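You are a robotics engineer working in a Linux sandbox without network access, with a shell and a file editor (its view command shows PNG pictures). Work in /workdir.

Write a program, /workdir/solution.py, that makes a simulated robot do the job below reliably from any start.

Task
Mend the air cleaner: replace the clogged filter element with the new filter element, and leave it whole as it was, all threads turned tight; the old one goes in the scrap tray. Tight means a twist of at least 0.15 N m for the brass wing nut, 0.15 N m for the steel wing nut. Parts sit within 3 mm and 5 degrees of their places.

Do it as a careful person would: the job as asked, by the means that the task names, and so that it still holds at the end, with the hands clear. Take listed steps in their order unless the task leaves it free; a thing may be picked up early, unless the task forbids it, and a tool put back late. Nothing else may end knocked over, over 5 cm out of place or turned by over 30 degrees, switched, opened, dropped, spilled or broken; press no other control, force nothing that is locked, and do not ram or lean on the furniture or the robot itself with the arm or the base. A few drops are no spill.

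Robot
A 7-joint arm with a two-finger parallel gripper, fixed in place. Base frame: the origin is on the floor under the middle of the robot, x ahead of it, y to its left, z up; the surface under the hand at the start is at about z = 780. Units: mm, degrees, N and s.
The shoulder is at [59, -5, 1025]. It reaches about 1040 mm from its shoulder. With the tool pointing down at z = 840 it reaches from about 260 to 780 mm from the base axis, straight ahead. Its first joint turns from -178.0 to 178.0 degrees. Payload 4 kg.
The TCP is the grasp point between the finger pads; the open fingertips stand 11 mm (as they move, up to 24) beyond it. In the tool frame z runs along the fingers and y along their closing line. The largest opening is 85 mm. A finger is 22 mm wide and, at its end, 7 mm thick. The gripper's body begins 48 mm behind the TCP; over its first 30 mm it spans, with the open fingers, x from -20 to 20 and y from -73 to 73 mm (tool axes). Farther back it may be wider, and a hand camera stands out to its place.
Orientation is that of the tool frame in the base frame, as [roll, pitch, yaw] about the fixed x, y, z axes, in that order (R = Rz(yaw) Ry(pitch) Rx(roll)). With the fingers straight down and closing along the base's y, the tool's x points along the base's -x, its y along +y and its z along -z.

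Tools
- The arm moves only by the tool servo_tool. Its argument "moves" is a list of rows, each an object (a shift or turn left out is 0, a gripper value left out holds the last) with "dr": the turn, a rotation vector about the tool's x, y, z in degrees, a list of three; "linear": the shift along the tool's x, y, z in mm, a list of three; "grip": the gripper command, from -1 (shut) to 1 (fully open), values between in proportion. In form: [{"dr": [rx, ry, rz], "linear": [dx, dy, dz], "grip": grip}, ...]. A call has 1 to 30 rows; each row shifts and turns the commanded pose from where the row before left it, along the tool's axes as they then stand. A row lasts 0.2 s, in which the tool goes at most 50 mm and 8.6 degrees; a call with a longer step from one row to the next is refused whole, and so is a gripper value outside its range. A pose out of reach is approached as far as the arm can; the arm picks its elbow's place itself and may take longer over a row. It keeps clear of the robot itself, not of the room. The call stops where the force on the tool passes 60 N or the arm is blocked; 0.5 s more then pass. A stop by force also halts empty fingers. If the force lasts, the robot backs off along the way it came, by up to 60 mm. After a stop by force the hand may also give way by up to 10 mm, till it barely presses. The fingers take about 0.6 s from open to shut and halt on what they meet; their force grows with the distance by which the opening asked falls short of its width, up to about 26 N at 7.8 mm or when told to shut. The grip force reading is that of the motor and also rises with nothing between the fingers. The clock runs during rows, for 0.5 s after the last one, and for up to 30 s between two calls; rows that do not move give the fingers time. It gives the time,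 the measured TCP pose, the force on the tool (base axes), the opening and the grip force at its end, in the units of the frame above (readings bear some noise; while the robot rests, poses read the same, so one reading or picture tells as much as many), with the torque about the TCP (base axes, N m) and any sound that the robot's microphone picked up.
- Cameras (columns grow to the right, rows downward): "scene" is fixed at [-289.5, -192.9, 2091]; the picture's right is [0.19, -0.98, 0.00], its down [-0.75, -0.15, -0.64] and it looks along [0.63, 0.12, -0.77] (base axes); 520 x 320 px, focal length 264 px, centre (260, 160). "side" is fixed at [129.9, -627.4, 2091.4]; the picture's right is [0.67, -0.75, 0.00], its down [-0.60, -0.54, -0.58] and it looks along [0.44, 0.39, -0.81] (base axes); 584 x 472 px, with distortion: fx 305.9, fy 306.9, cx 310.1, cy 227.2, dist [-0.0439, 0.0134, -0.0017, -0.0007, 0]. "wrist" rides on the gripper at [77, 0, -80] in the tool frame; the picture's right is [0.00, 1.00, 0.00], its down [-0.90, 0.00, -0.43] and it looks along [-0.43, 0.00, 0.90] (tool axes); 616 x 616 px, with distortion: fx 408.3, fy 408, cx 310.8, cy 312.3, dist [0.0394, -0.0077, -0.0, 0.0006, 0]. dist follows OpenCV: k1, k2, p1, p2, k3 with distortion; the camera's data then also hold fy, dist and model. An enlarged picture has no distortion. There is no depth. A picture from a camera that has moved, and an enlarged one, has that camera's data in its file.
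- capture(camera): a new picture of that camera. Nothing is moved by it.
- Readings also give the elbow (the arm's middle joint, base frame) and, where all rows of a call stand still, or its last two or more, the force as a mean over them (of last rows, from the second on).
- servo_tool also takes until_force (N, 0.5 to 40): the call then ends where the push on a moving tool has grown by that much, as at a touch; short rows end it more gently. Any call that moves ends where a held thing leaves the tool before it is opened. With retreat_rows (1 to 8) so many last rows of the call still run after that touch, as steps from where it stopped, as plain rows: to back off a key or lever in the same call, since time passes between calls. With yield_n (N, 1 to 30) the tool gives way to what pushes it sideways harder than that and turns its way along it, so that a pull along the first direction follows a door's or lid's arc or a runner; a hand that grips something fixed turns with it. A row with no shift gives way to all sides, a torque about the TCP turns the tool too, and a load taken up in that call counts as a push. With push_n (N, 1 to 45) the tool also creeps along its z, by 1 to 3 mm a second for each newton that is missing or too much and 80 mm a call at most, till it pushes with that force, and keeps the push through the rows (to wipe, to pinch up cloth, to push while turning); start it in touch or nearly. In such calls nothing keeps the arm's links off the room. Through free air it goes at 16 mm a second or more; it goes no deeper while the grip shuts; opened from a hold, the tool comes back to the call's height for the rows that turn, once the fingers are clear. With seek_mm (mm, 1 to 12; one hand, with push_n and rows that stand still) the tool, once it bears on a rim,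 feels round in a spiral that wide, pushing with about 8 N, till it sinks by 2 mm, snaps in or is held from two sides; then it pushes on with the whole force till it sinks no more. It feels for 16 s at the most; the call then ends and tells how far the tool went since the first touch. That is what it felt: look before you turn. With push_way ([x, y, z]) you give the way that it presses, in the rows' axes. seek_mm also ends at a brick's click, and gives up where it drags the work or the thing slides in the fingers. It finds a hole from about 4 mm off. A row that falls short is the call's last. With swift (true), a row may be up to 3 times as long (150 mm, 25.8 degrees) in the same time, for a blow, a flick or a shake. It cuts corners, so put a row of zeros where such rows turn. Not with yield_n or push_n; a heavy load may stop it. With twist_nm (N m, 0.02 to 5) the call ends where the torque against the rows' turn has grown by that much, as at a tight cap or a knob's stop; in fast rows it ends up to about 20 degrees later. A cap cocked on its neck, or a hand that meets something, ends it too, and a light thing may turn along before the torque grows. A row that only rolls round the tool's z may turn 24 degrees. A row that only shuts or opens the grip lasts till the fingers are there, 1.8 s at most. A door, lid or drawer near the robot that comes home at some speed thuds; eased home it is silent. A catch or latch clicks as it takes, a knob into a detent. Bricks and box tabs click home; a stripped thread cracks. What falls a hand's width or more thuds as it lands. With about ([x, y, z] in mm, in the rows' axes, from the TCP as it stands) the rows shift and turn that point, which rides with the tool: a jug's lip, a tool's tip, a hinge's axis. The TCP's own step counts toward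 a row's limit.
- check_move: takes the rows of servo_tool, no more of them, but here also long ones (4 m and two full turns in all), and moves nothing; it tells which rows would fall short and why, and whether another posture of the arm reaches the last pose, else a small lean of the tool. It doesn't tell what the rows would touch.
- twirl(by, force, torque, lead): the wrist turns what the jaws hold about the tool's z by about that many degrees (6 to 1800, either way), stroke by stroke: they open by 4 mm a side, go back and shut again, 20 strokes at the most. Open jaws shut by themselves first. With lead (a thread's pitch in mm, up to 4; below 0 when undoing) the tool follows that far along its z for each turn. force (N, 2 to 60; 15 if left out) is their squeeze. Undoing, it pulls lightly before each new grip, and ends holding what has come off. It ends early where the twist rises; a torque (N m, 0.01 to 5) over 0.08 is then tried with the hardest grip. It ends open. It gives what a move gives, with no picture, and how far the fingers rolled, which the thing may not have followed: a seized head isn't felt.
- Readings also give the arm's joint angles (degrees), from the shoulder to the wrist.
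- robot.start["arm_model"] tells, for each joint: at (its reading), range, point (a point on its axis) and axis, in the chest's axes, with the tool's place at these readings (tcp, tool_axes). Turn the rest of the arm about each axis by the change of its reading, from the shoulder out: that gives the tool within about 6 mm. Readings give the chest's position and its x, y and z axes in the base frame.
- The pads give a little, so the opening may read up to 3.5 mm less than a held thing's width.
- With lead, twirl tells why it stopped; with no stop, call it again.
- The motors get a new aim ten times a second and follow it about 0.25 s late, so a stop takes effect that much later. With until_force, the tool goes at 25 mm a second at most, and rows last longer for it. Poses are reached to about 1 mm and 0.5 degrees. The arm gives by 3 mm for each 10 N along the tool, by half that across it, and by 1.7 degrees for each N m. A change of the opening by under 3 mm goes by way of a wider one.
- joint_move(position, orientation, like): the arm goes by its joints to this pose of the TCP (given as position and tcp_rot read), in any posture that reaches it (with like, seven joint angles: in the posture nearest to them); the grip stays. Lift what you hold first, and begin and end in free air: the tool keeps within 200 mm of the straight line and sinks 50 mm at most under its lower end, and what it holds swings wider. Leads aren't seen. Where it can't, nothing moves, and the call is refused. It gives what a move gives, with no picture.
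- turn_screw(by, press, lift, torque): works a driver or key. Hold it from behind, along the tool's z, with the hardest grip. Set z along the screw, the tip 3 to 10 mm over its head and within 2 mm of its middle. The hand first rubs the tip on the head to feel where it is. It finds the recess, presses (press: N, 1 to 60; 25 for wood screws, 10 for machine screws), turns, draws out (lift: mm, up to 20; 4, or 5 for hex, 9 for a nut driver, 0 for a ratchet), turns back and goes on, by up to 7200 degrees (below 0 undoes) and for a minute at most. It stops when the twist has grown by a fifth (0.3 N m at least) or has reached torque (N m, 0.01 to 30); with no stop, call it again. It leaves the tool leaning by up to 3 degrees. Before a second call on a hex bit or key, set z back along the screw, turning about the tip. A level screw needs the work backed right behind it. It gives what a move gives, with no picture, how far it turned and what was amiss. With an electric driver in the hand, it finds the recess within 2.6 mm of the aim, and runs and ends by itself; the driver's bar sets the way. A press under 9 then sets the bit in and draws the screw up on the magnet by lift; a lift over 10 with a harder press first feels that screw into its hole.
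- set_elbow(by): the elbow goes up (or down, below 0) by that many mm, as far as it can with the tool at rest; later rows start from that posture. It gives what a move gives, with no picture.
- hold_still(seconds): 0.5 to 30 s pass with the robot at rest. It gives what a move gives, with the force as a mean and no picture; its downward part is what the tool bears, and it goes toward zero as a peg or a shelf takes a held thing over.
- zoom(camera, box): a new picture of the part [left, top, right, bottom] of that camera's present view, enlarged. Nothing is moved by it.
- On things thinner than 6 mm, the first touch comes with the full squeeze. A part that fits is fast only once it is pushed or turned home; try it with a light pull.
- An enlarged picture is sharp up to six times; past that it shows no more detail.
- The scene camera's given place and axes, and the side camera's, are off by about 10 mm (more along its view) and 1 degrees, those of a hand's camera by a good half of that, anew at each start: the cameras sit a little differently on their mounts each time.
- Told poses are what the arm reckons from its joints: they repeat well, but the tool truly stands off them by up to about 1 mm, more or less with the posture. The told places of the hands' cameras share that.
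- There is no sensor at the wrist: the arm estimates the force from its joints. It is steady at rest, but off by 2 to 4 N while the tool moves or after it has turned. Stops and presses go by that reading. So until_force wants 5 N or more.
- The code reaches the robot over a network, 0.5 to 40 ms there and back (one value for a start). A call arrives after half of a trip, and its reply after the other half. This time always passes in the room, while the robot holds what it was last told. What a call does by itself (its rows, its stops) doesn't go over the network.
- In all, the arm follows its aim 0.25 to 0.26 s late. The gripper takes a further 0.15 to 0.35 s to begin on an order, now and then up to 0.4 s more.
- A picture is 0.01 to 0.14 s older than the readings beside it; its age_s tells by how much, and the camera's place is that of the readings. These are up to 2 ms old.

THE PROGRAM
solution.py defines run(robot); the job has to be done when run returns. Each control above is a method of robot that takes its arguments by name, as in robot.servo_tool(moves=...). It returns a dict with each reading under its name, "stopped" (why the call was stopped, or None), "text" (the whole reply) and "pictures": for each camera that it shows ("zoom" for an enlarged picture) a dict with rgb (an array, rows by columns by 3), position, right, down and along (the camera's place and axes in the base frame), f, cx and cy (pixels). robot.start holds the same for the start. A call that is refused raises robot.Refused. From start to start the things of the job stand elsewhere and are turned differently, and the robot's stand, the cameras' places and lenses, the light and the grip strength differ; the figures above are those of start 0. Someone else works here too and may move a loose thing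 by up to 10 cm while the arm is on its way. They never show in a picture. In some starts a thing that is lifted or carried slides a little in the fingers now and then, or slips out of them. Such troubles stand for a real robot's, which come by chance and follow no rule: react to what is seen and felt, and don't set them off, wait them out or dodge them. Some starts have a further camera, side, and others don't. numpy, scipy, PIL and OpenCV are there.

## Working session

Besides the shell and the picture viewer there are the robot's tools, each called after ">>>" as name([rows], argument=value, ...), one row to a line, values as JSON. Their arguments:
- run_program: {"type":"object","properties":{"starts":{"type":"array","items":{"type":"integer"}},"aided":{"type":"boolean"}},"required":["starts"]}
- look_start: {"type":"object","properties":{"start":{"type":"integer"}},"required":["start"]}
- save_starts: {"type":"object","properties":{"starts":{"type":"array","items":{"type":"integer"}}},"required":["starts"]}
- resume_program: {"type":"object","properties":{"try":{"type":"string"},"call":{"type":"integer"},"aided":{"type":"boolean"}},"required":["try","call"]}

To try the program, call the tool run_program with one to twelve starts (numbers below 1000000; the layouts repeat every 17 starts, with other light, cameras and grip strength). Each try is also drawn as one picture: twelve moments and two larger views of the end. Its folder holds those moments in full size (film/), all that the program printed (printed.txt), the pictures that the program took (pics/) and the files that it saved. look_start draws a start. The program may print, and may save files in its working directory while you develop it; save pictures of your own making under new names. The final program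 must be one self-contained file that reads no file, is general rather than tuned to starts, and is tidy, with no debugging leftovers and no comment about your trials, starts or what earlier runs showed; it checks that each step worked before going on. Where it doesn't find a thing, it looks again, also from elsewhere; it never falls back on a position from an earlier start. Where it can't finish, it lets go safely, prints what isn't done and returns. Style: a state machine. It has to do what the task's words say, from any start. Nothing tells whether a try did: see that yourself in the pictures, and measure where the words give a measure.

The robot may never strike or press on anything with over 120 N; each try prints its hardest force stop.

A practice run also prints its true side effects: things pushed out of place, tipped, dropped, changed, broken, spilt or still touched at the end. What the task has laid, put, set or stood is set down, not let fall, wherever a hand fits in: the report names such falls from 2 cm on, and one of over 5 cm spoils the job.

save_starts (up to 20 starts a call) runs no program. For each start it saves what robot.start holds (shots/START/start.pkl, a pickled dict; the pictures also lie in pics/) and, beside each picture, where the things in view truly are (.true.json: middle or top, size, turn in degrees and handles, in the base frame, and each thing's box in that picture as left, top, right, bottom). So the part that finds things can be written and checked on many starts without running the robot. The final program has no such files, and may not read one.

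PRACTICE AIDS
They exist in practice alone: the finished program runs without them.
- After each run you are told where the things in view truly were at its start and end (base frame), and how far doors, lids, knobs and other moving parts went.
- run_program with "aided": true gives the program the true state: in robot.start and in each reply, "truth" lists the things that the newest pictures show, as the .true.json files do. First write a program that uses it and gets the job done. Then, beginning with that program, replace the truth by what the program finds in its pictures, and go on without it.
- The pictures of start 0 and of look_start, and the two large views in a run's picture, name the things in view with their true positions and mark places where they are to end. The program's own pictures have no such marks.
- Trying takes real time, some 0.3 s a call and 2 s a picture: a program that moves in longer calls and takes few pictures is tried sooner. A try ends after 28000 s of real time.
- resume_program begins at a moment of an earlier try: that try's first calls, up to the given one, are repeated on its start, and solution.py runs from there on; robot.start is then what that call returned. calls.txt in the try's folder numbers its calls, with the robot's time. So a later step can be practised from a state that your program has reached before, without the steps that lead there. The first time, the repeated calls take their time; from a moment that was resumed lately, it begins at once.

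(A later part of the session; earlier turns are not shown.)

```bash
cd /workdir && cat src/2_vision.py
```

```text
# ---------------------------------------------------------------- seeing

UPRIGHT = 8             # a part that tilts by less is taken to stand
WHOLE_FACE = 0.58       # a face with this score shows both of its circles
BODY_CONTRAST = 0.3     # a part's outline stands out from its surroundings by at least this much


class View:
    """A picture with its camera. mount corrects the camera's place and axes, in its own frame."""

    def __init__(self, picture, mount=np.zeros(6), white=np.ones(3)):
        self.picture = picture
        self.rgb = (picture["rgb"] / white).astype(np.float32)
        axes = np.array([picture["right"], picture["down"], picture["along"]], float).T
        self.origin = np.array(picture["position"], float) + axes @ mount[:3]
        self.axes = axes @ turned(mount[3:])
        self.focal = np.array([picture["f"], picture.get("fy", picture["f"])], float)
        self.middle = np.array([picture["cx"], picture["cy"]], float)
        self.distortion = np.array(picture.get("dist", np.zeros(5)), float)

    def project(self, points):
        local = (np.asarray(points, float) - self.origin) @ self.axes
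        depth = np.maximum(local[..., 2], 1e-3)
        x, y = local[..., 0] / depth, local[..., 1] / depth
        k1, k2, p1, p2, k3 = self.distortion
        r2 = np.minimum(x * x + y * y, 2.5)
        gain = 1 + r2 * (k1 + r2 * (k2 + r2 * k3))
        bent = [x * gain + 2 * p1 * x * y + p2 * (r2 + 2 * x * x),
                y * gain + p1 * (r2 + 2 * y * y) + 2 * p2 * x * y]
        return np.stack(bent, -1) * self.focal + self.middle

    def rays(self, pixels):
        flat = (np.array(pixels, float).reshape(-1, 1, 2) - self.middle) / self.focal
        flat = cv2.undistortPoints(flat, np.eye(3), self.distortion).reshape(-1, 2)
        return np.c_[flat, np.ones(len(flat))] @ self.axes.T

    def meet(self, rays, point, normal=UP):
        """Where rays from the camera meet the plane through point."""
        return self.origin + rays * ((point - self.origin) @ normal / (rays @ normal))[:, None]

    def pixel_size(self, point):
        return max((point - self.origin) @ self.axes[:, 2], 1.0) / self.focal[0]

    def sample(self, points, image=None):
        """The picture's values at a grid of points, and which of those are in view."""
        image = self.rgb if image is None else image
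        u, v = np.moveaxis(self.project(points).astype(np.float32), -1, 0)
        inside = (u > 0) & (u < image.shape[1] - 1) & (v > 0) & (v < image.shape[0] - 1)
        return cv2.remap(image, u, v, cv2.INTER_LINEAR, borderMode=cv2.BORDER_REPLICATE), inside


@dataclass
class Sighting:
    part: Part
    centre: np.ndarray  # middle of the top face
    normal: np.ndarray  # the way that the top face looks
    support: float      # share of the face's edges that the picture shows
    wings: float = 0.0  # heading of a nut's wings

    @property
    def foot(self):
        return self.centre - self.part.face * self.normal

    @property
    def middle(self):
        return self.foot + self.part.height / 2 * self.normal

    @property
    def tilt(self):
        return float(np.degrees(np.arccos(np.clip(self.normal[2], -1, 1))))

    @property
    def base(self):
        """Where it would rest, on its foot or on its side, level with its lowest point."""
        return at_height(self.foot if self.tilt < 45 else self.middle, np.vstack(self.pieces())[:, 2].min())

    def pieces(self):
        return [self.middle + piece @ frame_of(self.normal, self.wings) for piece in self.part.pieces()]

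    def reversed(self):
        """The same cylinder with its ends swapped."""
        return replace(self, centre=self.foot, normal=-self.normal)


def plane_grid(centre, half, step, normal=UP):
    first, second, _ = frame_of(normal)
    ticks = np.arange(-int(half / step), int(half / step) + 1) * step
    return centre + ticks[None, :, None] * first + ticks[:, None, None] * second


def colour_of(rgb):
    logs = np.log(np.maximum(rgb, 0) + 4)
    return np.concatenate([logs[..., [0, 2]] - logs[..., [1]], logs[..., [1]] - np.log(BENCH_GREY + 4)], -1)


def tint_of(rgb):
    return colour_of(rgb)[..., :2]


def likeness(rgb, part, slack=0.0):
    """How much colours look like a part's, from 0 to 1; slack allows for shadows and blur."""
    strength = np.hypot(*part.colour[:2])
    spread = np.array([0.045, 0.045, 0.22]) + strength * np.array([0.3, 0.3, 0.9]) + slack * np.array([1, 1, 2])
    colour = np.clip(colour_of(rgb), (-np.inf, -np.inf, -1.4), (1.1, np.inf, np.inf))
    return 1 / (1 + (((colour - part.colour) / spread) ** 2).sum(-1) ** 2)


def edge_field(image, inside):
    """Edge directions as doubled angles, so that light-to-dark and dark-to-light count alike."""
    image = cv2.GaussianBlur(image, (0, 0), 1.0)
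    gx, gy = cv2.Sobel(image, cv2.CV_32F, 1, 0) / 8, cv2.Sobel(image, cv2.CV_32F, 0, 1) / 8
    xx, yy, xy = (gx * gx).sum(2), (gy * gy).sum(2), (gx * gy).sum(2)
    weight = inside / (xx + yy + 9)
    return (xx - yy) * weight, 2 * xy * weight


def correlate(image, kernel):
    return cv2.filter2D(image, -1, kernel.astype(np.float32), borderType=cv2.BORDER_CONSTANT)


def outline_score(field, weight, direction):
    """How well edges follow an outline, given as a kernel with the direction across it."""
    weight = weight / weight.sum()
    return (correlate(field[0], weight * np.cos(2 * direction))
            + correlate(field[1], weight * np.sin(2 * direction)))


def spot_face(view, part, centre, half, normal=UP):
    """The likeliest place of a part's top face in a plane, within half of centre, and its score."""
    outer, inner = part.rings
    step = max(0.8 * view.pixel_size(centre), inner / 24, (half + outer) / 400)
    grid = plane_grid(centre, half + outer + 4 * step, step, normal)
    image, inside = view.sample(grid)
    field = edge_field(image, inside)
    reach = int(outer / step) + 2
    y, x = np.mgrid[-reach:reach + 1, -reach:reach + 1]
    radius, direction = np.hypot(x, y), np.arctan2(y, x)
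    score = sum(outline_score(field, np.maximum(0, 1 - abs(radius - ring / step)), direction)
                for ring in part.rings) / 2
    band = abs(radius - (outer + inner) / 2 / step) < max(0.3 * (outer - inner) / step, 0.8)
    score = score * likeness(correlate(image, band / band.sum()), part, slack=0.15)
    score[np.linalg.norm(grid - centre, axis=-1) > half] = -1
    best = np.unravel_index(score.argmax(), score.shape)
    return grid[best], float(score[best])


def ring_edges(view, centre, normal, radius, band, count=120):
    """Points of the sharpest edge within band of a circle."""
    first, second, _ = frame_of(normal)
    angles = np.linspace(0, 2 * np.pi, count, endpoint=False)
    outward = np.outer(np.cos(angles), first) + np.outer(np.sin(angles), second)
    offsets = np.linspace(-band, band, 41)
    strips, inside = view.sample(centre + outward[:, None] * (radius + offsets)[None, :, None])
    blur = max(1.5, 0.6 * view.pixel_size(centre) / (band / 20))
    strips = cv2.GaussianBlur(strips, (0, 0), sigmaX=blur, sigmaY=0.5, borderType=cv2.BORDER_REPLICATE)
    slope = np.linalg.norm(np.gradient(strips, axis=1), axis=2)
    peak = slope[:, 2:-2].argmax(1) + 2
    before, top, after = (slope[np.arange(count), peak + shift] for shift in (-1, 0, 1))
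    good = inside.all(1) & (top > before) & (top > after) & (top > 0.1 * np.percentile(top, 75))
    found = offsets[peak] + band / 40 * (before - after) / np.minimum(before - 2 * top + after, -1e-6)
    return (centre + outward * (radius + found)[:, None])[good]


def fit_face(view, part, centre, normal=UP, loose=False):
    """Fits the face's two circles to the picture; loose also frees its height and its tilt."""
    pixel = view.pixel_size(centre)
    narrow = min(max(0.6, 2.5 * pixel), 0.45 * (part.rings[0] - part.rings[1]))
    wide = min(2.5 * narrow, 0.45 * (part.rings[0] - part.rings[1]))
    for band in (wide, wide, narrow) if loose else (wide, narrow):
        edges = [ring_edges(view, centre, normal, ring, band) for ring in part.rings]
        radii = np.repeat(part.rings, [len(points) for points in edges])
        if len(radii) < 30:
            return Sighting(part, centre, normal, 0.0)
        rays = np.concatenate(edges) - view.origin
        frame = frame_of(normal)

        def pose(change):
            change = np.r_[change, np.zeros(5 - len(change))]
            return centre + change[:3] @ frame, turned(change[3:] @ frame[:2]) @ normal

        def misfit(change):
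            middle, facing = pose(change)
            return np.linalg.norm(view.meet(rays, middle, facing) - middle, axis=1) - radii

        fit = least_squares(misfit, np.zeros(5 if loose else 2), loss="cauchy", f_scale=band / 6)
        centre, normal = pose(fit.x)
    return Sighting(part, centre, normal, float((abs(fit.fun) < narrow / 2).sum() / 240))


def wing_heading(view, part, centre):
    """Heading of the wings of an upright nut: where the colour round its hub stands out most."""
    headings = np.arange(0, 360, 2.0)
    outward = np.array([unit(heading) for heading in headings])
    ridge = np.array([(10.5, 4.5), (11.5, 6.5), (12.5, 8), (13.5, 9), (14.5, 9), (15.5, 8.5), (16, 7.5)])
    colours, _ = view.sample(centre + outward[:, None] * ridge[None, :, :1] + UP * ridge[None, :, 1:])
    features = tint_of(colours) if part is BRASS_NUT else colour_of(colours)
    contrast = np.linalg.norm(features - np.median(features, axis=0), axis=2)
    contrast = ndimage.gaussian_filter1d(np.minimum(contrast, 0.6).mean(1), 3.5, mode="wrap")
    return float(headings[(contrast[:90] + contrast[90:]).argmax()])


def find_part(view, part, foot, half, rises=(0,)):
    """An upright part within half of foot, or None. rises are the heights to try for it."""
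    tries = [spot_face(view, part, foot + (part.face + rise) * UP, half) for rise in rises]
    centre, score = max(tries, key=lambda found: found[1])
    if score < 0.3:
        return None
    seen = fit_face(view, part, centre)
    if seen.support < 0.3:
        return None
    if part.pitch:
        seen.wings = wing_heading(view, part, seen.centre)
    return seen


def crossing(origins, points):
    """The point nearest to the lines that run from origins through points."""
    ways = [(point - origin) / np.linalg.norm(point - origin) for origin, point in zip(origins, points)]
    across = [np.eye(3) - np.outer(way, way) for way in ways]
    return np.linalg.lstsq(sum(across), sum(a @ origin for a, origin in zip(across, origins)), rcond=None)[0]


def find_standing(views, part, foot):
    """An upright part near foot, measured by its top face in views from several sides, or None."""
    found = []
    for view in views:
        seen = find_part(view, part, foot, 14 if found else 40, range(-15, 16, 5) if found else range(-30, 31, 10))
        if seen:
            found.append((view, seen.centre))
            foot = seen.foot
    if len(found) < 2:
        return None
    centre = crossing([view.origin for view, _ in found], [centre for _, centre in found])
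    scores = [spot_face(view, part, centre, 1.5)[1] for view, _ in found]
    tilts = [fit_face(view, part, centre, loose=True).tilt for view, _ in found[1:]]
    if np.mean(sorted(scores)[-2:]) < WHOLE_FACE or min(tilts) > UPRIGHT:
        return None
    return find_part(found[0][0], part, centre - part.face * UP, 2)


def silhouette(view, pieces, size):
    """What convex pieces cover in a view, as a square mask of that size."""
    mask = np.zeros((size, size), np.uint8)
    for piece in pieces:
        pixels = (view.project(piece) + 0.5) * size / view.rgb.shape[1::-1] - 0.5
        cv2.fillConvexPoly(mask, cv2.convexHull(np.clip(pixels * 16, -3e4, 3e4).astype(np.int32)), 1, shift=4)
    return mask > 0


def find_patches(view, part, z, others=()):
    """Places at height z of patches of about a part's colour and size, the best match first.

    others are the pieces of things that are known to be something else.
    """
    alike = likeness(cv2.GaussianBlur(view.rgb, (0, 0), 1.0), part) > 0.5
    if others:
        alike &= ~silhouette(view, others, len(alike))
    count, _, stats, middles = cv2.connectedComponentsWithStats(alike.astype(np.uint8))
    found = []
    for label in range(1, count):
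        ray = view.rays(middles[label])
        if ray[0, 2] < -0.2:
            place = view.meet(ray, z * UP)[0]
            pixel = view.pixel_size(place)
            size = stats[label, cv2.CC_STAT_AREA] * pixel ** 2 / (part.width * max(part.height, part.radius))
            length = stats[label, [cv2.CC_STAT_WIDTH, cv2.CC_STAT_HEIGHT]].max() * pixel
            if 0.15 < size < 5 and length < 2.2 * max(part.height, 2 * part.radius):
                found.append((abs(np.log(size / 1.3)), place))
    return [place for _, place in sorted(found, key=lambda item: item[0])]


def fit_body(views, part, near, others):
    """A part in any attitude near a point, by the pose whose outline best covers its colour; or None."""
    leads = [(view.origin, min(patches, key=lambda place: apart(place, near))) for view in views
             if (patches := find_patches(view, part, near[2], others))]
    if len(leads) < 2:
        return None
    start, pieces, size = crossing(*zip(*leads)), part.pieces(), 200
    maps = []
    for view in views:
        pixel = view.pixel_size(start) * len(view.rgb) / size
        alike = likeness(cv2.resize(view.rgb, (size, size), interpolation=cv2.INTER_AREA), part)
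        gain = alike - 0.5 * cv2.GaussianBlur(alike, (0, 0), 5 / pixel) - 0.25
        known = silhouette(view, others, size)
        maps.append((view, np.where(known, -0.03, gain) * pixel ** 2, alike, ~known))

    def pose(values, axes):
        return start + values[:3], turned(3 * values[3:]) @ axes

    def covered(view, middle, axes):
        return silhouette(view, [middle + piece @ axes for piece in pieces], size)

    def improve(values, axes, step, tries):
        def cost(trial):
            return -sum(gain[covered(view, *pose(trial, axes))].sum() for view, gain, _, _ in maps)

        simplex = values + np.vstack([np.zeros(6), step * np.eye(6)])
        fit = minimize(cost, values, method="Nelder-Mead", options={"initial_simplex": simplex, "maxfev": tries})
        return fit.fun, fit.x, axes

    fits = [improve(np.zeros(6), frame_of(turned(tilt * unit(heading)) @ UP, heading), 5, 90)
            for tilt in (0, 40, 90, 180) for heading in range(0, 360, 45 if tilt == 90 else 90)]
    for step, keep in ((3, 4), (2, 2), (1, 1)):
        fits = [improve(values, axes, step, 250) for _, values, axes in sorted(fits, key=lambda fit: fit[0])[:keep]]
    middle, axes = pose(*fits[0][1:])
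    contrasts = []
    for view, _, alike, unknown in maps:
        inside = covered(view, middle, axes)
        around = ndimage.binary_dilation(inside, iterations=6) & ~inside
        contrasts.append(alike[inside & unknown].sum() / max((inside & unknown).sum(), 0.5 * inside.sum(), 1)
                         - alike[around & unknown].sum() / max(around.sum(), 1))
    centre = middle + (part.face - part.height / 2) * axes[2]
    seen = Sighting(part, centre, axes[2], float(np.mean(contrasts)), heading_of(axes[0]))
    return seen if seen.support > BODY_CONTRAST else None


def spot_tray(view, near, half, housing):
    """The likeliest place of the tray's square rim within half of near, off the housing, and its score."""
    step = 2.0
    grid = plane_grid(near + TRAY_HEIGHT * UP, half + 0.75 * TRAY_SIDE, step)
    field = edge_field(*view.sample(grid))
    allowed = ((np.linalg.norm(grid[..., :2] - near[:2], axis=-1) < half)
               & (np.linalg.norm(grid[..., :2] - housing[:2], axis=-1) > TRAY_SIDE))
    reach = int(0.72 * TRAY_SIDE / step)
    y, x = np.mgrid[-reach:reach + 1, -reach:reach + 1] * step
    best = np.zeros(allowed.shape)
    for angle in np.radians(np.arange(0, 90, 3.0)):
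        a, b = x * np.cos(angle) + y * np.sin(angle), y * np.cos(angle) - x * np.sin(angle)
        sides = [outline_score(field, np.maximum(0, 1 - abs(across - sign * (TRAY_SIDE / 2 - 1)) / 3.5)
                               * (abs(along) < 0.4 * TRAY_SIDE), direction)
                 for across, along, direction in ((a, b, angle), (b, a, angle + np.pi / 2)) for sign in (1, -1)]
        best = np.maximum(best, allowed * (np.mean(sides, 0) + np.min(sides, 0)) / 2)
    return at_height(grid[np.unravel_index(best.argmax(), best.shape)], near[2]), float(best.max())


def bare_bench(view):
    """The bench's colour, and a mask of the pixels that show it: wide, even and of one colour."""
    smooth = cv2.GaussianBlur(view.rgb, (0, 0), 2.0)
    logs = np.log(smooth + 8)
    slope = np.hypot(cv2.Sobel(logs, cv2.CV_32F, 1, 0), cv2.Sobel(logs, cv2.CV_32F, 0, 1)).max(2) / 8
    even = (slope < 0.014) & (np.linalg.norm(tint_of(smooth), axis=-1) < 0.35)
    even = ndimage.binary_opening(even, iterations=2)
    labels, _ = ndimage.label(even)
    sizes = np.bincount(labels[even], minlength=1)
    widest = labels == sizes.argmax()
    colour = np.median(smooth[widest], axis=0)
    alike = np.linalg.norm(tint_of(smooth) - tint_of(colour), axis=-1) < 0.1
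    return colour, widest & alike


def fit_mount(observations, centre, keep_depth):
    """The camera's mount and the steel nut's place, from the edges of its hub in many pictures.

    Views with an upright tool cannot tell the camera's place along the tool from the nut's
    height, so either that place (keep_depth) or the height is held at its given value.
    """
    bare = [(dict(picture, rgb=np.zeros((1, 1, 3))), pixels) for picture, pixels in observations]
    tool_axis = -View(bare[0][0]).axes[2]

    def misfit(values):
        mount, middle, radius = values[:6], values[6:9], values[9]
        parts = []
        for picture, pixels in bare:
            view = View(picture, mount)
            parts.append(np.linalg.norm(view.meet(view.rays(pixels), middle) - middle, axis=1) - radius)
        held = mount[:3] @ tool_axis if keep_depth else middle[2] - centre[2]
        return np.concatenate(parts + [mount[:3] / 60, mount[3:] / 6, [held] * 40])

    values = np.r_[np.zeros(6), centre, STEEL_NUT.rings[0]]
    values = least_squares(misfit, values, loss="soft_l1", f_scale=0.5).x
    fit = least_squares(misfit, values, loss="cauchy", f_scale=0.2)
    return fit.x[:6], fit.x[6:9], float(np.median(abs(fit.fun)))
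```

```bash
cd /workdir && cat src/3_arm.py
```

```text
# ---------------------------------------------------------------- moving

class Setback(Exception):
    """A step did not work out; the job takes stock and tries again."""


class Stuck(Exception):
    """The job cannot go on."""


@dataclass
class Pose:
    position: np.ndarray
    heading: float
    lean: float = 0.0
    roll: float = 0.0

    @property
    def axes(self):
        return attitude(self.heading, self.lean) @ turned([self.roll, 0, 0])

    def shifted(self, shift):
        return replace(self, position=self.position + shift)

    def raised(self, rise):
        return self.shifted(rise * UP)

    def at(self, z):
        return self.raised(z - self.position[2])


class Arm:
    """Moves the hand and takes its pictures. position and axes are measured; aim is what it was told."""

    FOLDED = 270    # the wrist stays this far out from the shoulder

    def __init__(self, robot):
        self.robot = robot
        start = robot.start
        self.mount = np.zeros(6)
        self.white = np.ones(3)
        self.note(start)
        self.aim = self.measured()
        model = start["arm_model"]
        joints = np.array(model["point"], float)
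        shoulder = at_height(joints[0], joints[1][2])
        self.shoulder = np.array(start["chest position"]) + shoulder @ np.array(start["chest axes"])
        self.span = np.linalg.norm(joints[3] - joints[1]) + np.linalg.norm(joints[5] - joints[3]) - 13
        self.hand_length = np.linalg.norm(model["tcp"] - joints[5])
        self.lens = start["pictures"]["wrist"]
        self.camera_place = (self.lens["position"] - self.position) @ self.axes
        self.camera_axes = self.axes.T @ View(self.lens).axes

    def note(self, reading):
        self.axes = Rotation.from_euler("xyz", reading["tcp_rot"], degrees=True).as_matrix()
        self.position = np.array(reading["position"], float)
        self.gap, self.moment, self.stopped = reading["finger_gap"], reading["moment"], reading["stopped"]

    def measured(self):
        heading, pitch, roll = Rotation.from_matrix(self.axes @ attitude(0)).as_euler("ZYX", degrees=True)
        return Pose(self.position, heading, -pitch, roll)

    # ---- reach

    def bearing(self, point):
        """The direction from the shoulder to a point. The wrist is mid-range at that heading."""
        return heading_of(point - self.shoulder)

    def wrist(self, pose):
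        """Where the wrist is at a pose, from the shoulder."""
        return pose.position - self.hand_length * pose.axes[:, 2] - self.shoulder

    def excess(self, pose):
        """By how much a pose lies too far out; zero or less where the arm reaches it."""
        wrist = self.wrist(pose)
        return float(np.hypot(*wrist[:2]) - np.sqrt(max(self.span ** 2 - wrist[2] ** 2, 0)))

    def can_work_at(self, pose):
        """Whether the arm reaches a pose and a little above it, with the wrist off its stops."""
        turn = abs(wrap(pose.heading - self.bearing(pose.position)))
        return turn < 160 and self.excess(pose.raised(50)) < 0 and np.hypot(*self.wrist(pose)[:2]) > self.FOLDED

    def within_reach(self, pose):
        return pose.shifted(-max(self.excess(pose), 0) * unit(self.bearing(pose.position)))

    # ---- moves

    def swing_to(self, pose):
        """Goes to a pose by the joints, into a posture with the elbow up."""
        angles = Rotation.from_matrix(pose.axes).as_euler("xyz", degrees=True)
        self.note(self.robot.joint_move(position=pose.position.tolist(), orientation=angles.tolist(),
                                        like=[self.bearing(pose.position), 20, 0, 80, 0, 60, 0]))
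        self.aim = self.measured() if self.stopped else pose

    def move(self, goal, step=35.0, gap=None, pivot=np.zeros(3), **options):
        """Moves straight to goal, after setting the gap if one is given; tells whether it got there.

        The hand turns about pivot (tool frame), the way that keeps the wrist off its stops.
        """
        start = self.aim
        shift = goal.position - start.position + (goal.axes - start.axes) @ pivot
        before, after = self.bearing(start.position), self.bearing(goal.position)
        turn = wrap(after - before) + wrap(goal.heading - after) - wrap(start.heading - before)
        tip, roll, distance = goal.lean - start.lean, goal.roll - start.roll, np.linalg.norm(shift)
        turn_step = 12.0 if not (tip or roll or start.lean or start.roll) and distance < 10 else 7.5
        count = int(np.ceil(max(distance / step, np.linalg.norm([turn, tip, roll]) / turn_step - 0.05, 1)))

        def part_way(share):
            pose = Pose(start.position + share * shift, start.heading + share * turn,
                        start.lean + share * tip, start.roll + share * roll)
            return pose.shifted((start.axes - pose.axes) @ pivot)

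        poses = [part_way(share) for share in np.linspace(0, 1, count + 1)]
        rows = [] if gap is None else [self.grip_row(gap)]
        for here, there in zip(poses, poses[1:]):
            rotation = Rotation.from_matrix(here.axes.T @ there.axes).as_rotvec(degrees=True)
            rows.append({"linear": ((there.position - here.position) @ here.axes).round(4).tolist(),
                         "dr": rotation.round(4).tolist()})
        for first in range(0, len(rows), 30):
            self.note(self.robot.servo_tool(moves=rows[first:first + 30], **options))
            if self.stopped:
                now = self.measured()
                if "on the row's line" not in self.stopped:
                    self.aim = now
                elif distance > abs(turn):
                    self.aim = part_way((now.position - start.position) @ shift / distance ** 2)
                elif turn:
                    self.aim = part_way(0.5 + wrap(now.heading - start.heading - turn / 2) / turn)
                return False
        self.aim = replace(goal, heading=start.heading + turn)
        return True

    def go(self, goal, **options):
        """A move through free air. What it falls short by refines the reckoning of the aim."""
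        if not self.move(goal, **options):
            raise Setback(f"a move was {self.stopped.split(';')[0]}")
        off = self.position - self.aim.position
        if np.linalg.norm(off) > 8:
            self.aim = self.measured()
            raise Setback("the hand did not get to its goal")
        self.aim = self.aim.shifted((0.15 if np.linalg.norm(off) < 2 else 0.8) * off)

    def settle(self, goal):
        """Corrects the hand's place sideways, if it is further off than the joints' friction leaves it."""
        for _ in range(2):
            off = at_height(self.position - goal.position, 0)
            if np.linalg.norm(off) < 0.75:
                return
            self.aim = self.aim.shifted(0.6 * at_height(self.position - self.aim.position, 0))
            self.move(goal)

    def feel(self, z, force=8.0, step=4.0):
        """Moves the hand up or down to z at most; tells whether it met something on the way."""
        return not self.move(self.aim.at(z), step=step, until_force=force)

    def seek(self):
        """Presses down lightly and feels round until what the hand holds sinks into its place."""
        self.note(self.robot.servo_tool(moves=[{}, {}], push_n=12, seek_mm=3, push_way=(-UP @ self.axes).tolist()))
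        self.aim = self.measured()

    @staticmethod
    def grip_row(gap):
        return {"grip": float(np.clip(gap / 42.5 - 1, -1, 1))}

    def set_gap(self, gap):
        self.note(self.robot.servo_tool(moves=[self.grip_row(gap)]))

    # ---- senses

    def twist(self):
        """Creeps 6 degrees clockwise and gives the mean of the torque that the hand meets."""
        readings = []
        for _ in range(6):
            self.move(replace(self.aim, heading=self.aim.heading - 1))
            readings.append(self.moment[2])
        return float(np.mean(readings[2:]))

    def look(self, centre=None, half=0.0):
        """A view from the hand's camera: whole, or enlarged to show half round centre."""
        box = None if centre is None else self.frame(centre, half)
        if box:
            picture = self.robot.zoom(camera="wrist", box=box)["pictures"]["zoom"]
        else:
            picture = self.robot.capture(camera="wrist")["pictures"]["wrist"]
        self.axes = View(picture).axes @ self.camera_axes.T
        return self.view_of(picture)

    def view_of(self, picture):
        """The picture as a view from where the hand's own readings put the camera."""
        pose = dict(zip(("right", "down", "along"), (self.axes @ self.camera_axes).T),
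                    position=self.position + self.axes @ self.camera_place)
        return View({**picture, **pose}, self.mount, self.white)

    def frame(self, centre, half):
        """The box of the camera's present view that shows half round centre; None if that is most of it."""
        expected = self.view_of(self.lens)
        size = np.array(expected.rgb.shape[1::-1])
        rim = expected.project(centre + half * np.array([unit(angle) for angle in range(0, 360, 30)]))
        reach = max(np.ptp(rim, axis=0).max() / 2 + 4, size.min() / 12)
        if reach > 0.42 * size.min():
            return None
        middle = np.clip((rim.min(0) + rim.max(0)) / 2, reach, size - reach)
        return [int(value) for value in (*(middle - reach), *(middle + reach))]


# ---------------------------------------------------------------- room on the bench

class BenchMap:
    """Where the bench is bare, and how much room the hand has there."""

    CELL = 6.0
    UNKNOWN_THING = (14, 220)   # overhang and height allowed for
    FRONT_EDGE = (0, 15)
    # The hand as boxes in the tool frame: from x, to x, half width, underside above the TCP.
    HAND = ((-22, 22, 75, 25), (-52, 0, 45, 58), (0, 97, 22, 58), (-52, 70, 52, 105),
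            *((-50, 50, 50, under) for under in range(145, 300, 40)))

    def __init__(self, centre, outward):
        self.z = centre[2]
        self.grid = plane_grid(centre, 560, self.CELL)
        self.front = (self.grid - centre) @ outward < 0
        self.bare = np.zeros(self.grid.shape[:2], bool)
        self.taken = self.bare.copy()
        self.strange = np.zeros((0, 4))

    def near(self, things, margin):
        """The cells within margin of any of the things (rows of x, y, radius, height)."""
        return np.any([np.hypot(self.grid[..., 0] - x, self.grid[..., 1] - y) < radius + margin
                       for x, y, radius, _ in things], axis=0)

    def shown_bare(self, view):
        shown, inside = view.sample(self.grid, bare_bench(view)[1].astype(np.float32))
        return inside & (shown > 0.5), inside

    def add(self, view):
        self.bare |= self.shown_bare(view)[0]

    def finish(self, known):
        """Takes what is neither bare nor one of the known things for something tall, or the bench's edge."""
        self.bare = ndimage.binary_opening(self.bare, np.ones((4, 4)))
        self.taken |= self.near(known, 30)
        outline = cv2.convexHull(cv2.findNonZero(self.bare.astype(np.uint8)))
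        within = ndimage.binary_erosion(cv2.fillConvexPoly(np.zeros(self.bare.shape), outline, 1), iterations=3)
        strange = ndimage.binary_opening(~(self.bare | self.taken), np.ones((2, 2)))
        rims = strange & ndimage.binary_dilation(~strange)
        sizes = np.where((self.front & ~within)[rims][:, None], self.FRONT_EDGE, self.UNKNOWN_THING)
        self.strange = np.c_[self.grid[rims][:, :2], sizes]

    def still_bare(self, view, place, known):
        """Tells whether nothing has come to stand round a place; what has is entered in the map."""
        bare, inside = self.shown_bare(view)
        watched = inside & self.bare & self.near([(*place[:2], 55, 0)], 0) & ~self.near(known, 20)
        filled = ndimage.binary_opening(watched & ~bare, np.ones((3, 3)))
        if filled.any():
            self.bare &= ~filled
            self.taken &= ~filled
            self.finish(known)
        return not filled.any()

    def bare_places(self, radius):
        room = ndimage.distance_transform_edt(ndimage.binary_closing(self.bare)) * self.CELL
        return self.grid[::2, ::2][room[::2, ::2] > radius]

    def hand_room(self, pose, gap, known):
        """The least sideways distance from the hand to anything that stands high enough to meet it."""
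        position, heading, lean = pose.position, pose.heading, pose.lean
        things = np.vstack([self.strange, known])
        offsets = things[:, :2] - position[:2]
        along, across = offsets @ unit(heading)[:2], abs(offsets @ unit(heading + 90)[:2])
        sine, cosine = np.sin(np.radians(lean)), np.cos(np.radians(lean))
        least = np.inf
        for back, front, half, under in ((-13, 13, gap / 2 + 12, -26), (-20, 20, gap / 2 + 32, 8)) + self.HAND:
            tall = self.z + things[:, 3] > position[2] + under * cosine + min(back * sine, front * sine) - 3
            ends = [x * cosine - z * sine for x in (back, front) for z in (under, under + 40)]
            outside = np.maximum(np.maximum(min(ends) - along, along - max(ends)), 0)
            room = np.hypot(outside, np.maximum(across - half, 0)) - things[:, 2]
            least = min(least, room[tall].min(initial=np.inf))
        return float(least)
```

```bash
cd /workdir && sed -n 1,450p src/4_job.py
```

```text
# ---------------------------------------------------------------- the job

class Place(Enum):
    STUD = auto()
    BENCH = auto()
    TRAY = auto()
    HAND = auto()
    ASTRAY = auto()     # upright, but on something else
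    TOPPLED = auto()
    UNKNOWN = auto()


class State(Enum):
    FIND_CLEANER = auto()
    CALIBRATE = auto()
    MAP_BENCH = auto()
    NEXT_STEP = auto()
    TAKE_OFF = auto()
    SET_DOWN = auto()
    FETCH = auto()
    FIT = auto()
    START_THREAD = auto()
    SCREW_DOWN = auto()
    TAKE_STOCK = auto()
    LOCATE = auto()
    PICK_UP = auto()
    INSPECT = auto()
    FINISH = auto()
    GIVE_UP = auto()
    DONE = auto()


STEPS = ((STEEL_NUT, Place.BENCH), (COVER, Place.BENCH), (BRASS_NUT, Place.BENCH), (PLATE, Place.BENCH),
         (SLEEVE, Place.BENCH), (OLD_ELEMENT, Place.TRAY), (NEW_ELEMENT, Place.STUD), (SLEEVE, Place.STUD),
         (PLATE, Place.STUD), (BRASS_NUT, Place.STUD), (COVER, Place.STUD), (STEEL_NUT, Place.STUD))
LEANS = (0, 8, 16, 24, 32, 40)
LEAN_LIMITS = (-25, 55)  # at these leans the camera and the wrist still clear the bench
RIGHTS_ITSELF = 25      # a part that is let go with this tilt comes to stand
SURVEY_LEAN = 25        # the hand's camera looks straight down at this lean
PAD_MIDDLE = 14         # the pads bear on a part about this far beyond the TCP
STROKE_GAP = 50         # the fingers pass round a nut's wings at this opening
TRAY_SCORE = 0.55       # a square outline that scores this much is the tray
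ENOUGH_TWIST = 0.3      # well over the 0.15 N m that is asked for
MOST_SETBACKS = 9       # for any one part


def pad_pose(part, foot, heading, lean=0.0):
    """The hand's pose when it grips a part that stands at foot."""
    pads = foot + (part.hold - PAD_MIDDLE + 11 * np.sin(np.radians(lean))) * UP
    return Pose(pads - PAD_MIDDLE * attitude(heading, lean)[:, 2], heading, lean)


def open_gap(part):
    return min(part.width + 18, 85)


def ways_to_grip(seen):
    """Where the pads can take a toppled part: their middle, its width there, the heading and the lean."""
    part, tilt, toward = seen.part, seen.tilt, heading_of(seen.normal)
    if part is COVER and tilt > 120:
        for heading in toward + np.arange(0, 360, 45 if tilt > 170 else 360):
            for side in (90, -90):
                wall = seen.foot + 14 * seen.normal + (COVER.radius - COVER_WALL) * unit(heading + side)
                yield wall, COVER_WALL, heading, max(180 + LEAN_LIMITS[0] - tilt, LEAN_LIMITS[0])
        return
    waist = seen.foot + part.waist * seen.normal
    width = np.ptp(np.vstack(seen.pieces()) @ unit(toward + 90)) if part.pitch else part.width
    for lean in (14, 0) if part.pitch else (-LEAN_LIMITS[0], 14, 0):
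        yield waist, width, toward, -min(lean, tilt)
    for lean in (0,) if part.pitch else (LEAN_LIMITS[1], 44, 20, 0):
        yield waist, width, toward + 180, min(lean, tilt)
    if part.height < 70 and abs(tilt - 90) < 30:
        for side in (90, -90):
            yield seen.middle, part.height, toward + side, 0


def righting_lean(normal):
    """The lean of the hand that brings a normal, given in the tool frame, nearest to upright."""
    return float(np.degrees(np.arctan2(normal[0], -normal[2])))


def tilt_after_righting(normal):
    """The least tilt to which the hand can bring such a normal when it is low over the bench."""
    upward = (attitude(0, np.clip(righting_lean(normal), *LEAN_LIMITS)) @ normal)[2]
    return float(np.degrees(np.arccos(np.clip(upward, -1, 1))))


class Job:
    def __init__(self, robot):
        self.robot = robot
        self.arm = Arm(robot)
        self.steps = list(STEPS)
        self.bench_z = BENCH_GUESS
        self.bench = None
        self.stud = None            # where the stud's axis meets the bench
        self.tray = None
        self.place = {part: Place.STUD for part, _ in STEPS}
        self.place[NEW_ELEMENT] = Place.UNKNOWN
        self.foot = {}              # last seen places of the parts
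        self.fallen = set()         # parts that have left the hand without being set down
        self.toppled = None         # the part that was last found toppled
        self.failed_grips = []      # poses at which the fingers did not get hold of it
        self.held = None            # top face of the held part, in the tool frame
        self.first_look = None      # that face as the loose fit saw it when it was gripped
        self.undone = {STEEL_NUT: 0.0, BRASS_NUT: 0.0}  # degrees by which a nut is off its seat
        self.tight = set()
        self.inspected = False
        self.setbacks = Counter()

    @property
    def part(self):
        return self.steps[0][0]

    @property
    def goal(self):
        return self.steps[0][1]

    def run(self):
        state = State.FIND_CLEANER
        while state is not State.DONE:
            try:
                state = getattr(self, state.name.lower())()
            except (Setback, self.robot.Refused) as setback:
                print(f"Setback with the {self.part.name}: {setback}.")
                self.setbacks[self.part] += 1
                if self.setbacks[self.part] > MOST_SETBACKS:
                    state = State.GIVE_UP
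                else:
                    state = State.TAKE_STOCK if self.bench else State.FIND_CLEANER
            except Stuck as reason:
                print(f"Stuck: {reason}.")
                state = State.GIVE_UP

    # ---- getting about

    def travel_height(self):
        """The hand's height at which it passes over the cleaner with what it holds."""
        hanging = max(self.arm.position[2] - self.held_face().base[2], self.held.part.hold) if self.held else 0
        return self.bench_z + CARRY_HEIGHT + max(hanging, TIP_LENGTH)

    def travel(self, goal, gap=None):
        """Rises clear of the things on the bench and goes across to above the goal."""
        arm, z, step = self.arm, self.travel_height(), 18 if self.held else 35
        if arm.position[2] < z - 3:
            arm.go(arm.within_reach(arm.aim.at(z)), step=min(step, 25))
        arm.go(arm.within_reach(goal.at(max(z, goal.position[2]))), step=step, gap=gap)
        if self.held and not self.carrying():
            raise Setback("it has left the hand")

    def withdraw(self):
        """Draws the hand up gently from wherever it is; tells whether nothing held it back."""
        arm, z = self.arm, self.travel_height()
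        return arm.position[2] > z - 3 or arm.move(arm.within_reach(arm.aim.at(z)), step=5, until_force=15)

    def overhead_pose(self, point, lean=0.0):
        """A low pose that puts the hand's camera straight above a point."""
        heading = self.arm.bearing(point)
        return Pose(point - attitude(heading, lean) @ self.arm.camera_place, heading, lean).at(self.bench_z)

    def survey_pose(self, point, height=320):
        """A high pose from which the hand's camera looks straight down at a point."""
        arm = self.arm
        pose = self.overhead_pose(point, SURVEY_LEAN).at(self.bench_z + height)
        outward = unit(pose.heading)
        return arm.within_reach(pose.shifted(max(300 - (pose.position - arm.shoulder) @ outward, 0) * outward))

    def surveys(self, point):
        """Wide views of a point and then of its surroundings."""
        out, side = unit(self.arm.bearing(point)), unit(self.arm.bearing(point) + 90)
        for forward, sideways in ((0, 0), (0, 220), (-140, 110), (-140, -110), (0, -220), (130, -110), (130, 110)):
            self.travel(self.survey_pose(point + forward * out + sideways * side))
            yield self.arm.look()

    def known_things(self, without=None, over=-np.inf):
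        """Rows of x, y, radius and height for the things of the job that stand well over a level."""
        things = [(*self.stud[:2], *size) for size in HOUSING] + [(*self.tray[:2], TRAY_SIDE / 2, TRAY_FLOOR)]
        things += [(*(self.tray + 0.6 * TRAY_SIDE * unit(angle))[:2], 12, TRAY_HEIGHT) for angle in range(0, 360, 15)]
        for part, place in self.place.items():
            if part is not without and place is Place.STUD:
                things.append((*self.stud[:2], part.radius, part.seat + part.height))
            elif part is not without and place in (Place.BENCH, Place.TRAY):
                things.append((*self.foot[part][:2], part.radius, part.height))
        return np.reshape([thing for thing in things if self.bench_z + thing[3] > over + 8], (-1, 4))

    def seat(self, part):
        return self.stud + part.seat * UP

    def stud_foot(self, part):
        """Where a part's foot is on the stud: on its seat, or as far up as a nut is undone."""
        return self.seat(part) + np.clip(self.undone.get(part, 0) / 360 * part.pitch, 0, part.thread) * UP

    def stud_leans(self, part):
        """The leans at which the arm can lift a part off the stud; a nut must turn upright."""
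        clear, heading = self.stud + (STUD.face + 6) * UP, self.arm.bearing(self.stud)
        leans = [lean for lean in (LEANS[:1] if part.pitch else LEANS)
                 if self.arm.excess(pad_pose(part, clear, heading, lean)) < 0]
        if not leans:
            raise Stuck("the air cleaner is out of reach")
        return leans

    def best_grip(self, part, foot, leans, wings=None):
        """The merit, the room and the pose of the best way to bring the hand to a part at foot."""
        arm, known, bearing = self.arm, self.known_things(part, foot[2]), self.arm.bearing(foot)
        best = (-np.inf, -np.inf, None)
        for heading in bearing + np.arange(-150, 151, 15) if wings is None else (wings, wings + 180):
            for lean in leans:
                pose = pad_pose(part, foot, heading, lean)
                stretch = max(arm.excess(pose.raised(CARRY_HEIGHT)), 0)
                cost = 0.06 * abs(wrap(heading - bearing)) + 0.6 * (lean - leans[0]) + 0.3 * stretch
                if 25 - cost > best[0] and arm.can_work_at(pose):
                    room = self.bench.hand_room(pose, open_gap(part), known)
                    if min(room, 25) - cost > best[0]:
                        best = (min(room, 25) - cost, room, pose)
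        return best

    def toppled_grip(self, seen):
        """The best pose in which to grip a toppled part, and the part's width between the pads."""
        known, floor = self.known_things(seen.part, seen.base[2]), max(seen.base[2] - 3, self.bench_z)
        grips = []
        for pads, width, heading, lean in ways_to_grip(seen):
            axes = attitude(heading, lean)
            lowest = floor + 11 * abs(axes[2, 0]) - 8 * axes[2, 2]
            pose = Pose(at_height(pads, max(pads[2], lowest)) - PAD_MIDDLE * axes[:, 2], heading, lean)
            tilt_left = tilt_after_righting(seen.normal @ axes)
            failures = sum(apart(pose.position, other.position) < 25 and abs(wrap(heading - other.heading, 180)) < 45
                           for other in self.failed_grips)
            cost = (0.2 * tilt_left if tilt_left <= RIGHTS_ITSELF else 12) + 15 * failures
            if self.arm.can_work_at(pose):
                grips.append((min(self.bench.hand_room(pose, width + 16, known), 8) - cost, pose, width))
        if not grips:
            raise Stuck(f"the {seen.part.name} lies out of reach")
        return max(grips, key=lambda grip: grip[0])[1:]

    def parking_place(self, part, lean):
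        """A bare place near the cleaner with room for the hand, and the heading to use there."""
        places = self.bench.bare_places(part.radius + 12)
        out = np.linalg.norm(places[:, :2] - self.arm.shoulder[:2], axis=1)
        keep = (out > 300) & (out < 690)
        for x, y, radius, _ in self.known_things(part):
            keep &= np.linalg.norm(places[:, :2] - (x, y), axis=1) > radius + part.radius + 15
        places, out = places[keep], out[keep]
        cost = 0.04 * np.linalg.norm(places[:, :2] - self.stud[:2], axis=1) + 0.05 * np.maximum(out - 560, 0)
        # The hand will have to come to the tray and to the new element while this part is parked.
        wanted = part.radius + (105 if part.height > NEW_ELEMENT.hold else 70)
        for later in (self.tray, self.foot[NEW_ELEMENT]):
            cost += 0.6 * np.maximum(wanted - np.linalg.norm(places[:, :2] - later[:2], axis=1), 0)
        best = (-np.inf, None, None)
        for index in np.argsort(cost):
            if 25 - cost[index] < best[0]:
                break
            merit, room, pose = self.best_grip(part, places[index], [lean])
            if room > 0 and merit - cost[index] > best[0]:
                best = (merit - cost[index], places[index], pose.heading)
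        if best[1] is None:
            raise Stuck(f"there is no room on the bench for the {part.name}")
        return at_height(best[1], self.bench_z), best[2]

    def free_place(self, part):
        """A parking place that is still bare when the camera looks down on it, and the heading for it."""
        for _ in range(5):
            foot, heading = self.parking_place(part, self.resting_lean())
            self.travel(self.overhead_pose(foot))
            if self.bench.still_bare(self.arm.look(), foot, self.known_things(part)):
                return foot, heading
        raise Stuck(f"no place on the bench stays free for the {part.name}")

    # ---- looking

    def sight(self, part, foot, half, rises=(0,)):
        view = self.arm.look(foot + part.face * UP, half + part.radius + 6)
        return find_part(view, part, foot, half, rises)

    def look_aslant(self, point, offset, half):
        """An enlarged view of a point, with the camera that far off the vertical through it."""
        self.travel(self.survey_pose(point + offset, point[2] - self.bench_z + 190))
        return self.arm.look(point, half)

    def lookalikes(self, part):
        """Outlines of the parts of a like colour that stand on the bench or in the tray."""
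        return [foot + round_body((other.radius + 2, 0), (other.radius + 2, other.height))
                for other, foot in self.foot.items() if self.place[other] in (Place.BENCH, Place.TRAY)
                and np.linalg.norm(np.subtract(other.colour, part.colour)[:2]) < 0.5]

    def leads(self, part):
        """Places worth a closer look: where a part was last, and then what wide views suggest."""
        near, others = self.foot[part], self.lookalikes(part)
        yield near
        if apart(near, self.stud) < 120:
            yield self.seat(part)
        for view in self.surveys(at_height(near, self.bench_z)):
            for place in find_patches(view, part, self.bench_z + part.height / 2, others)[:3]:
                yield at_height(place, self.bench_z)
            seen = find_part(view, part, at_height(view.origin, self.bench_z), 340, range(0, 161, 20))
            if seen:
                yield seen.foot

    def examine(self, part, foot):
        """Measures from three sides where a part near foot is and how it stands or lies, or gives None."""
        middle, bearing = foot + part.height / 2 * UP, self.arm.bearing(foot)
        views = [self.look_aslant(middle, offset, part.radius + 45)
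                 for offset in (np.zeros(3), 115 * unit(bearing + 110), 115 * unit(bearing - 110))]
        seen = find_standing(views, part, foot)
        if seen is None:
            seen = fit_body(views, part, middle, self.lookalikes(part))
            if seen and part.plain:
                seen = max(seen, seen.reversed(), key=self.face_score)
        return seen if seen and -10 < seen.base[2] - self.bench_z < CARRY_HEIGHT else None

    def face_score(self, seen):
        """How well the end of a cylinder shows the top face; middling if the camera cannot get to see it."""
        if seen.normal[2] > -0.5:
            view = self.look_aslant(seen.centre, 185 * at_height(seen.normal, 0), seen.part.radius + 15)
            way = view.origin - seen.centre
            if way @ seen.normal > 0.3 * np.linalg.norm(way):
                return spot_face(view, seen.part, seen.centre, 6, seen.normal)[1]
        return WHOLE_FACE

    def search(self, part):
        tried = []
        for foot in self.leads(part):
            if apart(foot, self.arm.shoulder) < 900 and all(np.linalg.norm(foot - other) > 20 for other in tried):
                tried.append(foot)
                seen = self.examine(part, foot)
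                if seen:
                    return seen
        raise Stuck(f"the {part.name} was not found")

    def locate_tray(self):
        self.travel(self.overhead_pose(self.tray))
        tray, score = spot_tray(self.arm.look(), self.tray, 40, self.stud)
        views = self.surveys(self.tray)
        while score < TRAY_SCORE:
            view = next(views, None)
            if view is None:
                raise Stuck("the scrap tray was not found")
            tray, score = spot_tray(view, at_height(view.origin, self.bench_z), 300, self.stud)
        self.tray = tray

    def locate_stud(self):
        """Measures where the stud stands, by its tip, with the camera straight above it."""
        near, views = self.stud, self.surveys(self.stud)
        while True:
            self.travel(self.overhead_pose(near))
            tip = self.sight(STUD, near, 6)
            if tip:
                self.stud = tip.foot
                return
            view = next(views, None)
            if view is None:
                raise Stuck("the stud was not found")
            base = COVER if self.place[COVER] is Place.STUD else DISH
            seen = find_part(view, base, self.seat(base), 120)
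            near = at_height(seen.centre, self.bench_z) if seen else self.stud

    def place_of(self, seen):
        """What a part stands on."""
        part, foot, height = seen.part, seen.foot, seen.foot[2] - self.bench_z
        if seen.tilt > (RIGHTS_ITSELF if part.pitch else UPRIGHT):
            return Place.TOPPLED
        if apart(foot, self.stud) < 4 and -10 < height - part.seat < (20 if part.pitch else 3):
            return Place.STUD
        if height < TRAY_FLOOR + 4 and apart(foot, self.tray) < (TRAY_SIDE + part.width) / 2 - 2:
            return Place.ASTRAY if part in self.fallen else Place.TRAY
        return Place.BENCH if height < 4 else Place.ASTRAY

    # ---- holding

    def in_hand(self, seen):
        axes = self.arm.axes
        return Sighting(seen.part, (seen.centre - self.arm.position) @ axes, seen.normal @ axes, seen.support)

    def held_face(self, hand=None):
        """The top face of the held part in the base frame, with the hand at a pose or else where it is."""
        hand, held = hand or self.arm, self.held
        return Sighting(held.part, hand.position + hand.axes @ held.centre, hand.axes @ held.normal, 1.0)

    def carrying(self):
        return self.place[self.part] is Place.HAND and self.arm.gap > COVER_WALL / 2

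    def gripping(self, part):
        return -4.5 < self.arm.gap - part.width < 3

    def shut_on(self, part):
        self.arm.set_gap(0)
        if not self.gripping(part):
            raise Setback(f"the fingers shut to {self.arm.gap:.0f} mm")

    def note_grip(self, before):
        """Notes how a part, which was seen just before it was gripped, sits in the fingers."""
        part, across = before.part, self.arm.axes[:, 1]
        view = self.arm.look(before.centre, part.radius + 12)
        centre = before.centre - across * np.clip((before.middle - self.arm.position) @ across, -4, 4)
        seen = fit_face(view, part, centre, before.normal)
        if seen.support < 0.3 or np.linalg.norm(seen.centre - centre) > 2:
            seen.centre = centre
        self.held = self.in_hand(seen)
        self.first_look = self.in_hand(fit_face(view, part, seen.centre, seen.normal, loose=True))

    def check_held(self):
        """Looks at the held part and follows it if it has slid; tells whether it is held as it should be."""
        arm, part = self.arm, self.held.part
        if not self.carrying():
            raise Setback("it has left the hand")
        view = arm.look(self.held_face().centre, part.radius + 12)
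        expected = self.held_face()
        seen = fit_face(view, part, expected.centre, expected.normal)
        if seen.support > 0.8 * self.held.support and np.linalg.norm(seen.centre - expected.centre) < 0.4:
            return True
        tries = [(*spot_face(view, part, expected.centre - drop * UP, 12, normal), normal)
                 for drop in (-6, -3, 0, 3, 6, 10)
                 for normal in (turned(tilt * arm.axes[:, 1]) @ expected.normal for tilt in (-24, -12, 0, 12, 24))]
        centre, score, normal = max(tries, key=lambda found: found[1])
        seen = self.in_hand(fit_face(view, part, centre, normal, loose=True))
        if score < 0.3 or seen.support < 0.35:
            return False
        normal = self.held.normal + (seen.normal - self.first_look.normal) * [1, 0, 1]
        self.held = Sighting(part, self.held.centre + seen.centre - self.first_look.centre,
                             normal / np.linalg.norm(normal), self.held.support)
        self.first_look = seen
        return self.gripping(part)

    def upright_lean(self):
        """The lean of the hand at which the held part stands upright; a slight one is left out."""
        lean = righting_lean(self.held.normal)
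        return 0.0 if abs(lean) < (3 if self.held.part.pitch else 0.7) else lean

    def resting_lean(self):
        """The lean at which to set the held part down: to stand if the hand can right it, or else to lie."""
        lean = self.upright_lean() if abs(self.held.normal[1]) < 0.7 else 0.0
        if tilt_after_righting(self.held.normal) > RIGHTS_ITSELF + 3:
            lean -= 90 * np.sign(lean)
        return float(np.clip(lean, *LEAN_LIMITS))

    def resting_pose(self, base, heading):
        """The pose of the hand that rests the held part on base."""
        pose = Pose(np.zeros(3), heading, self.resting_lean())
        return pose.shifted(base - self.held_face(pose).base)

    def holding_pose(self, foot, heading):
        """The pose of the hand that stands the held part at foot."""
        lean = self.upright_lean()
        return Pose(foot + self.held.part.face * UP - attitude(heading, lean) @ self.held.centre, heading, lean)

    def feel_to(self, foot, **options):
        """Moves the held part up or down to the height of foot at most; tells whether it met something."""
        return self.arm.feel(self.arm.position[2] + foot[2] - self.held_face().foot[2], **options)

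    def let_go(self, place, foot):
        """Opens the fingers, draws them back and makes sure that the part stands at foot."""
        part, self.held = self.part, None
```

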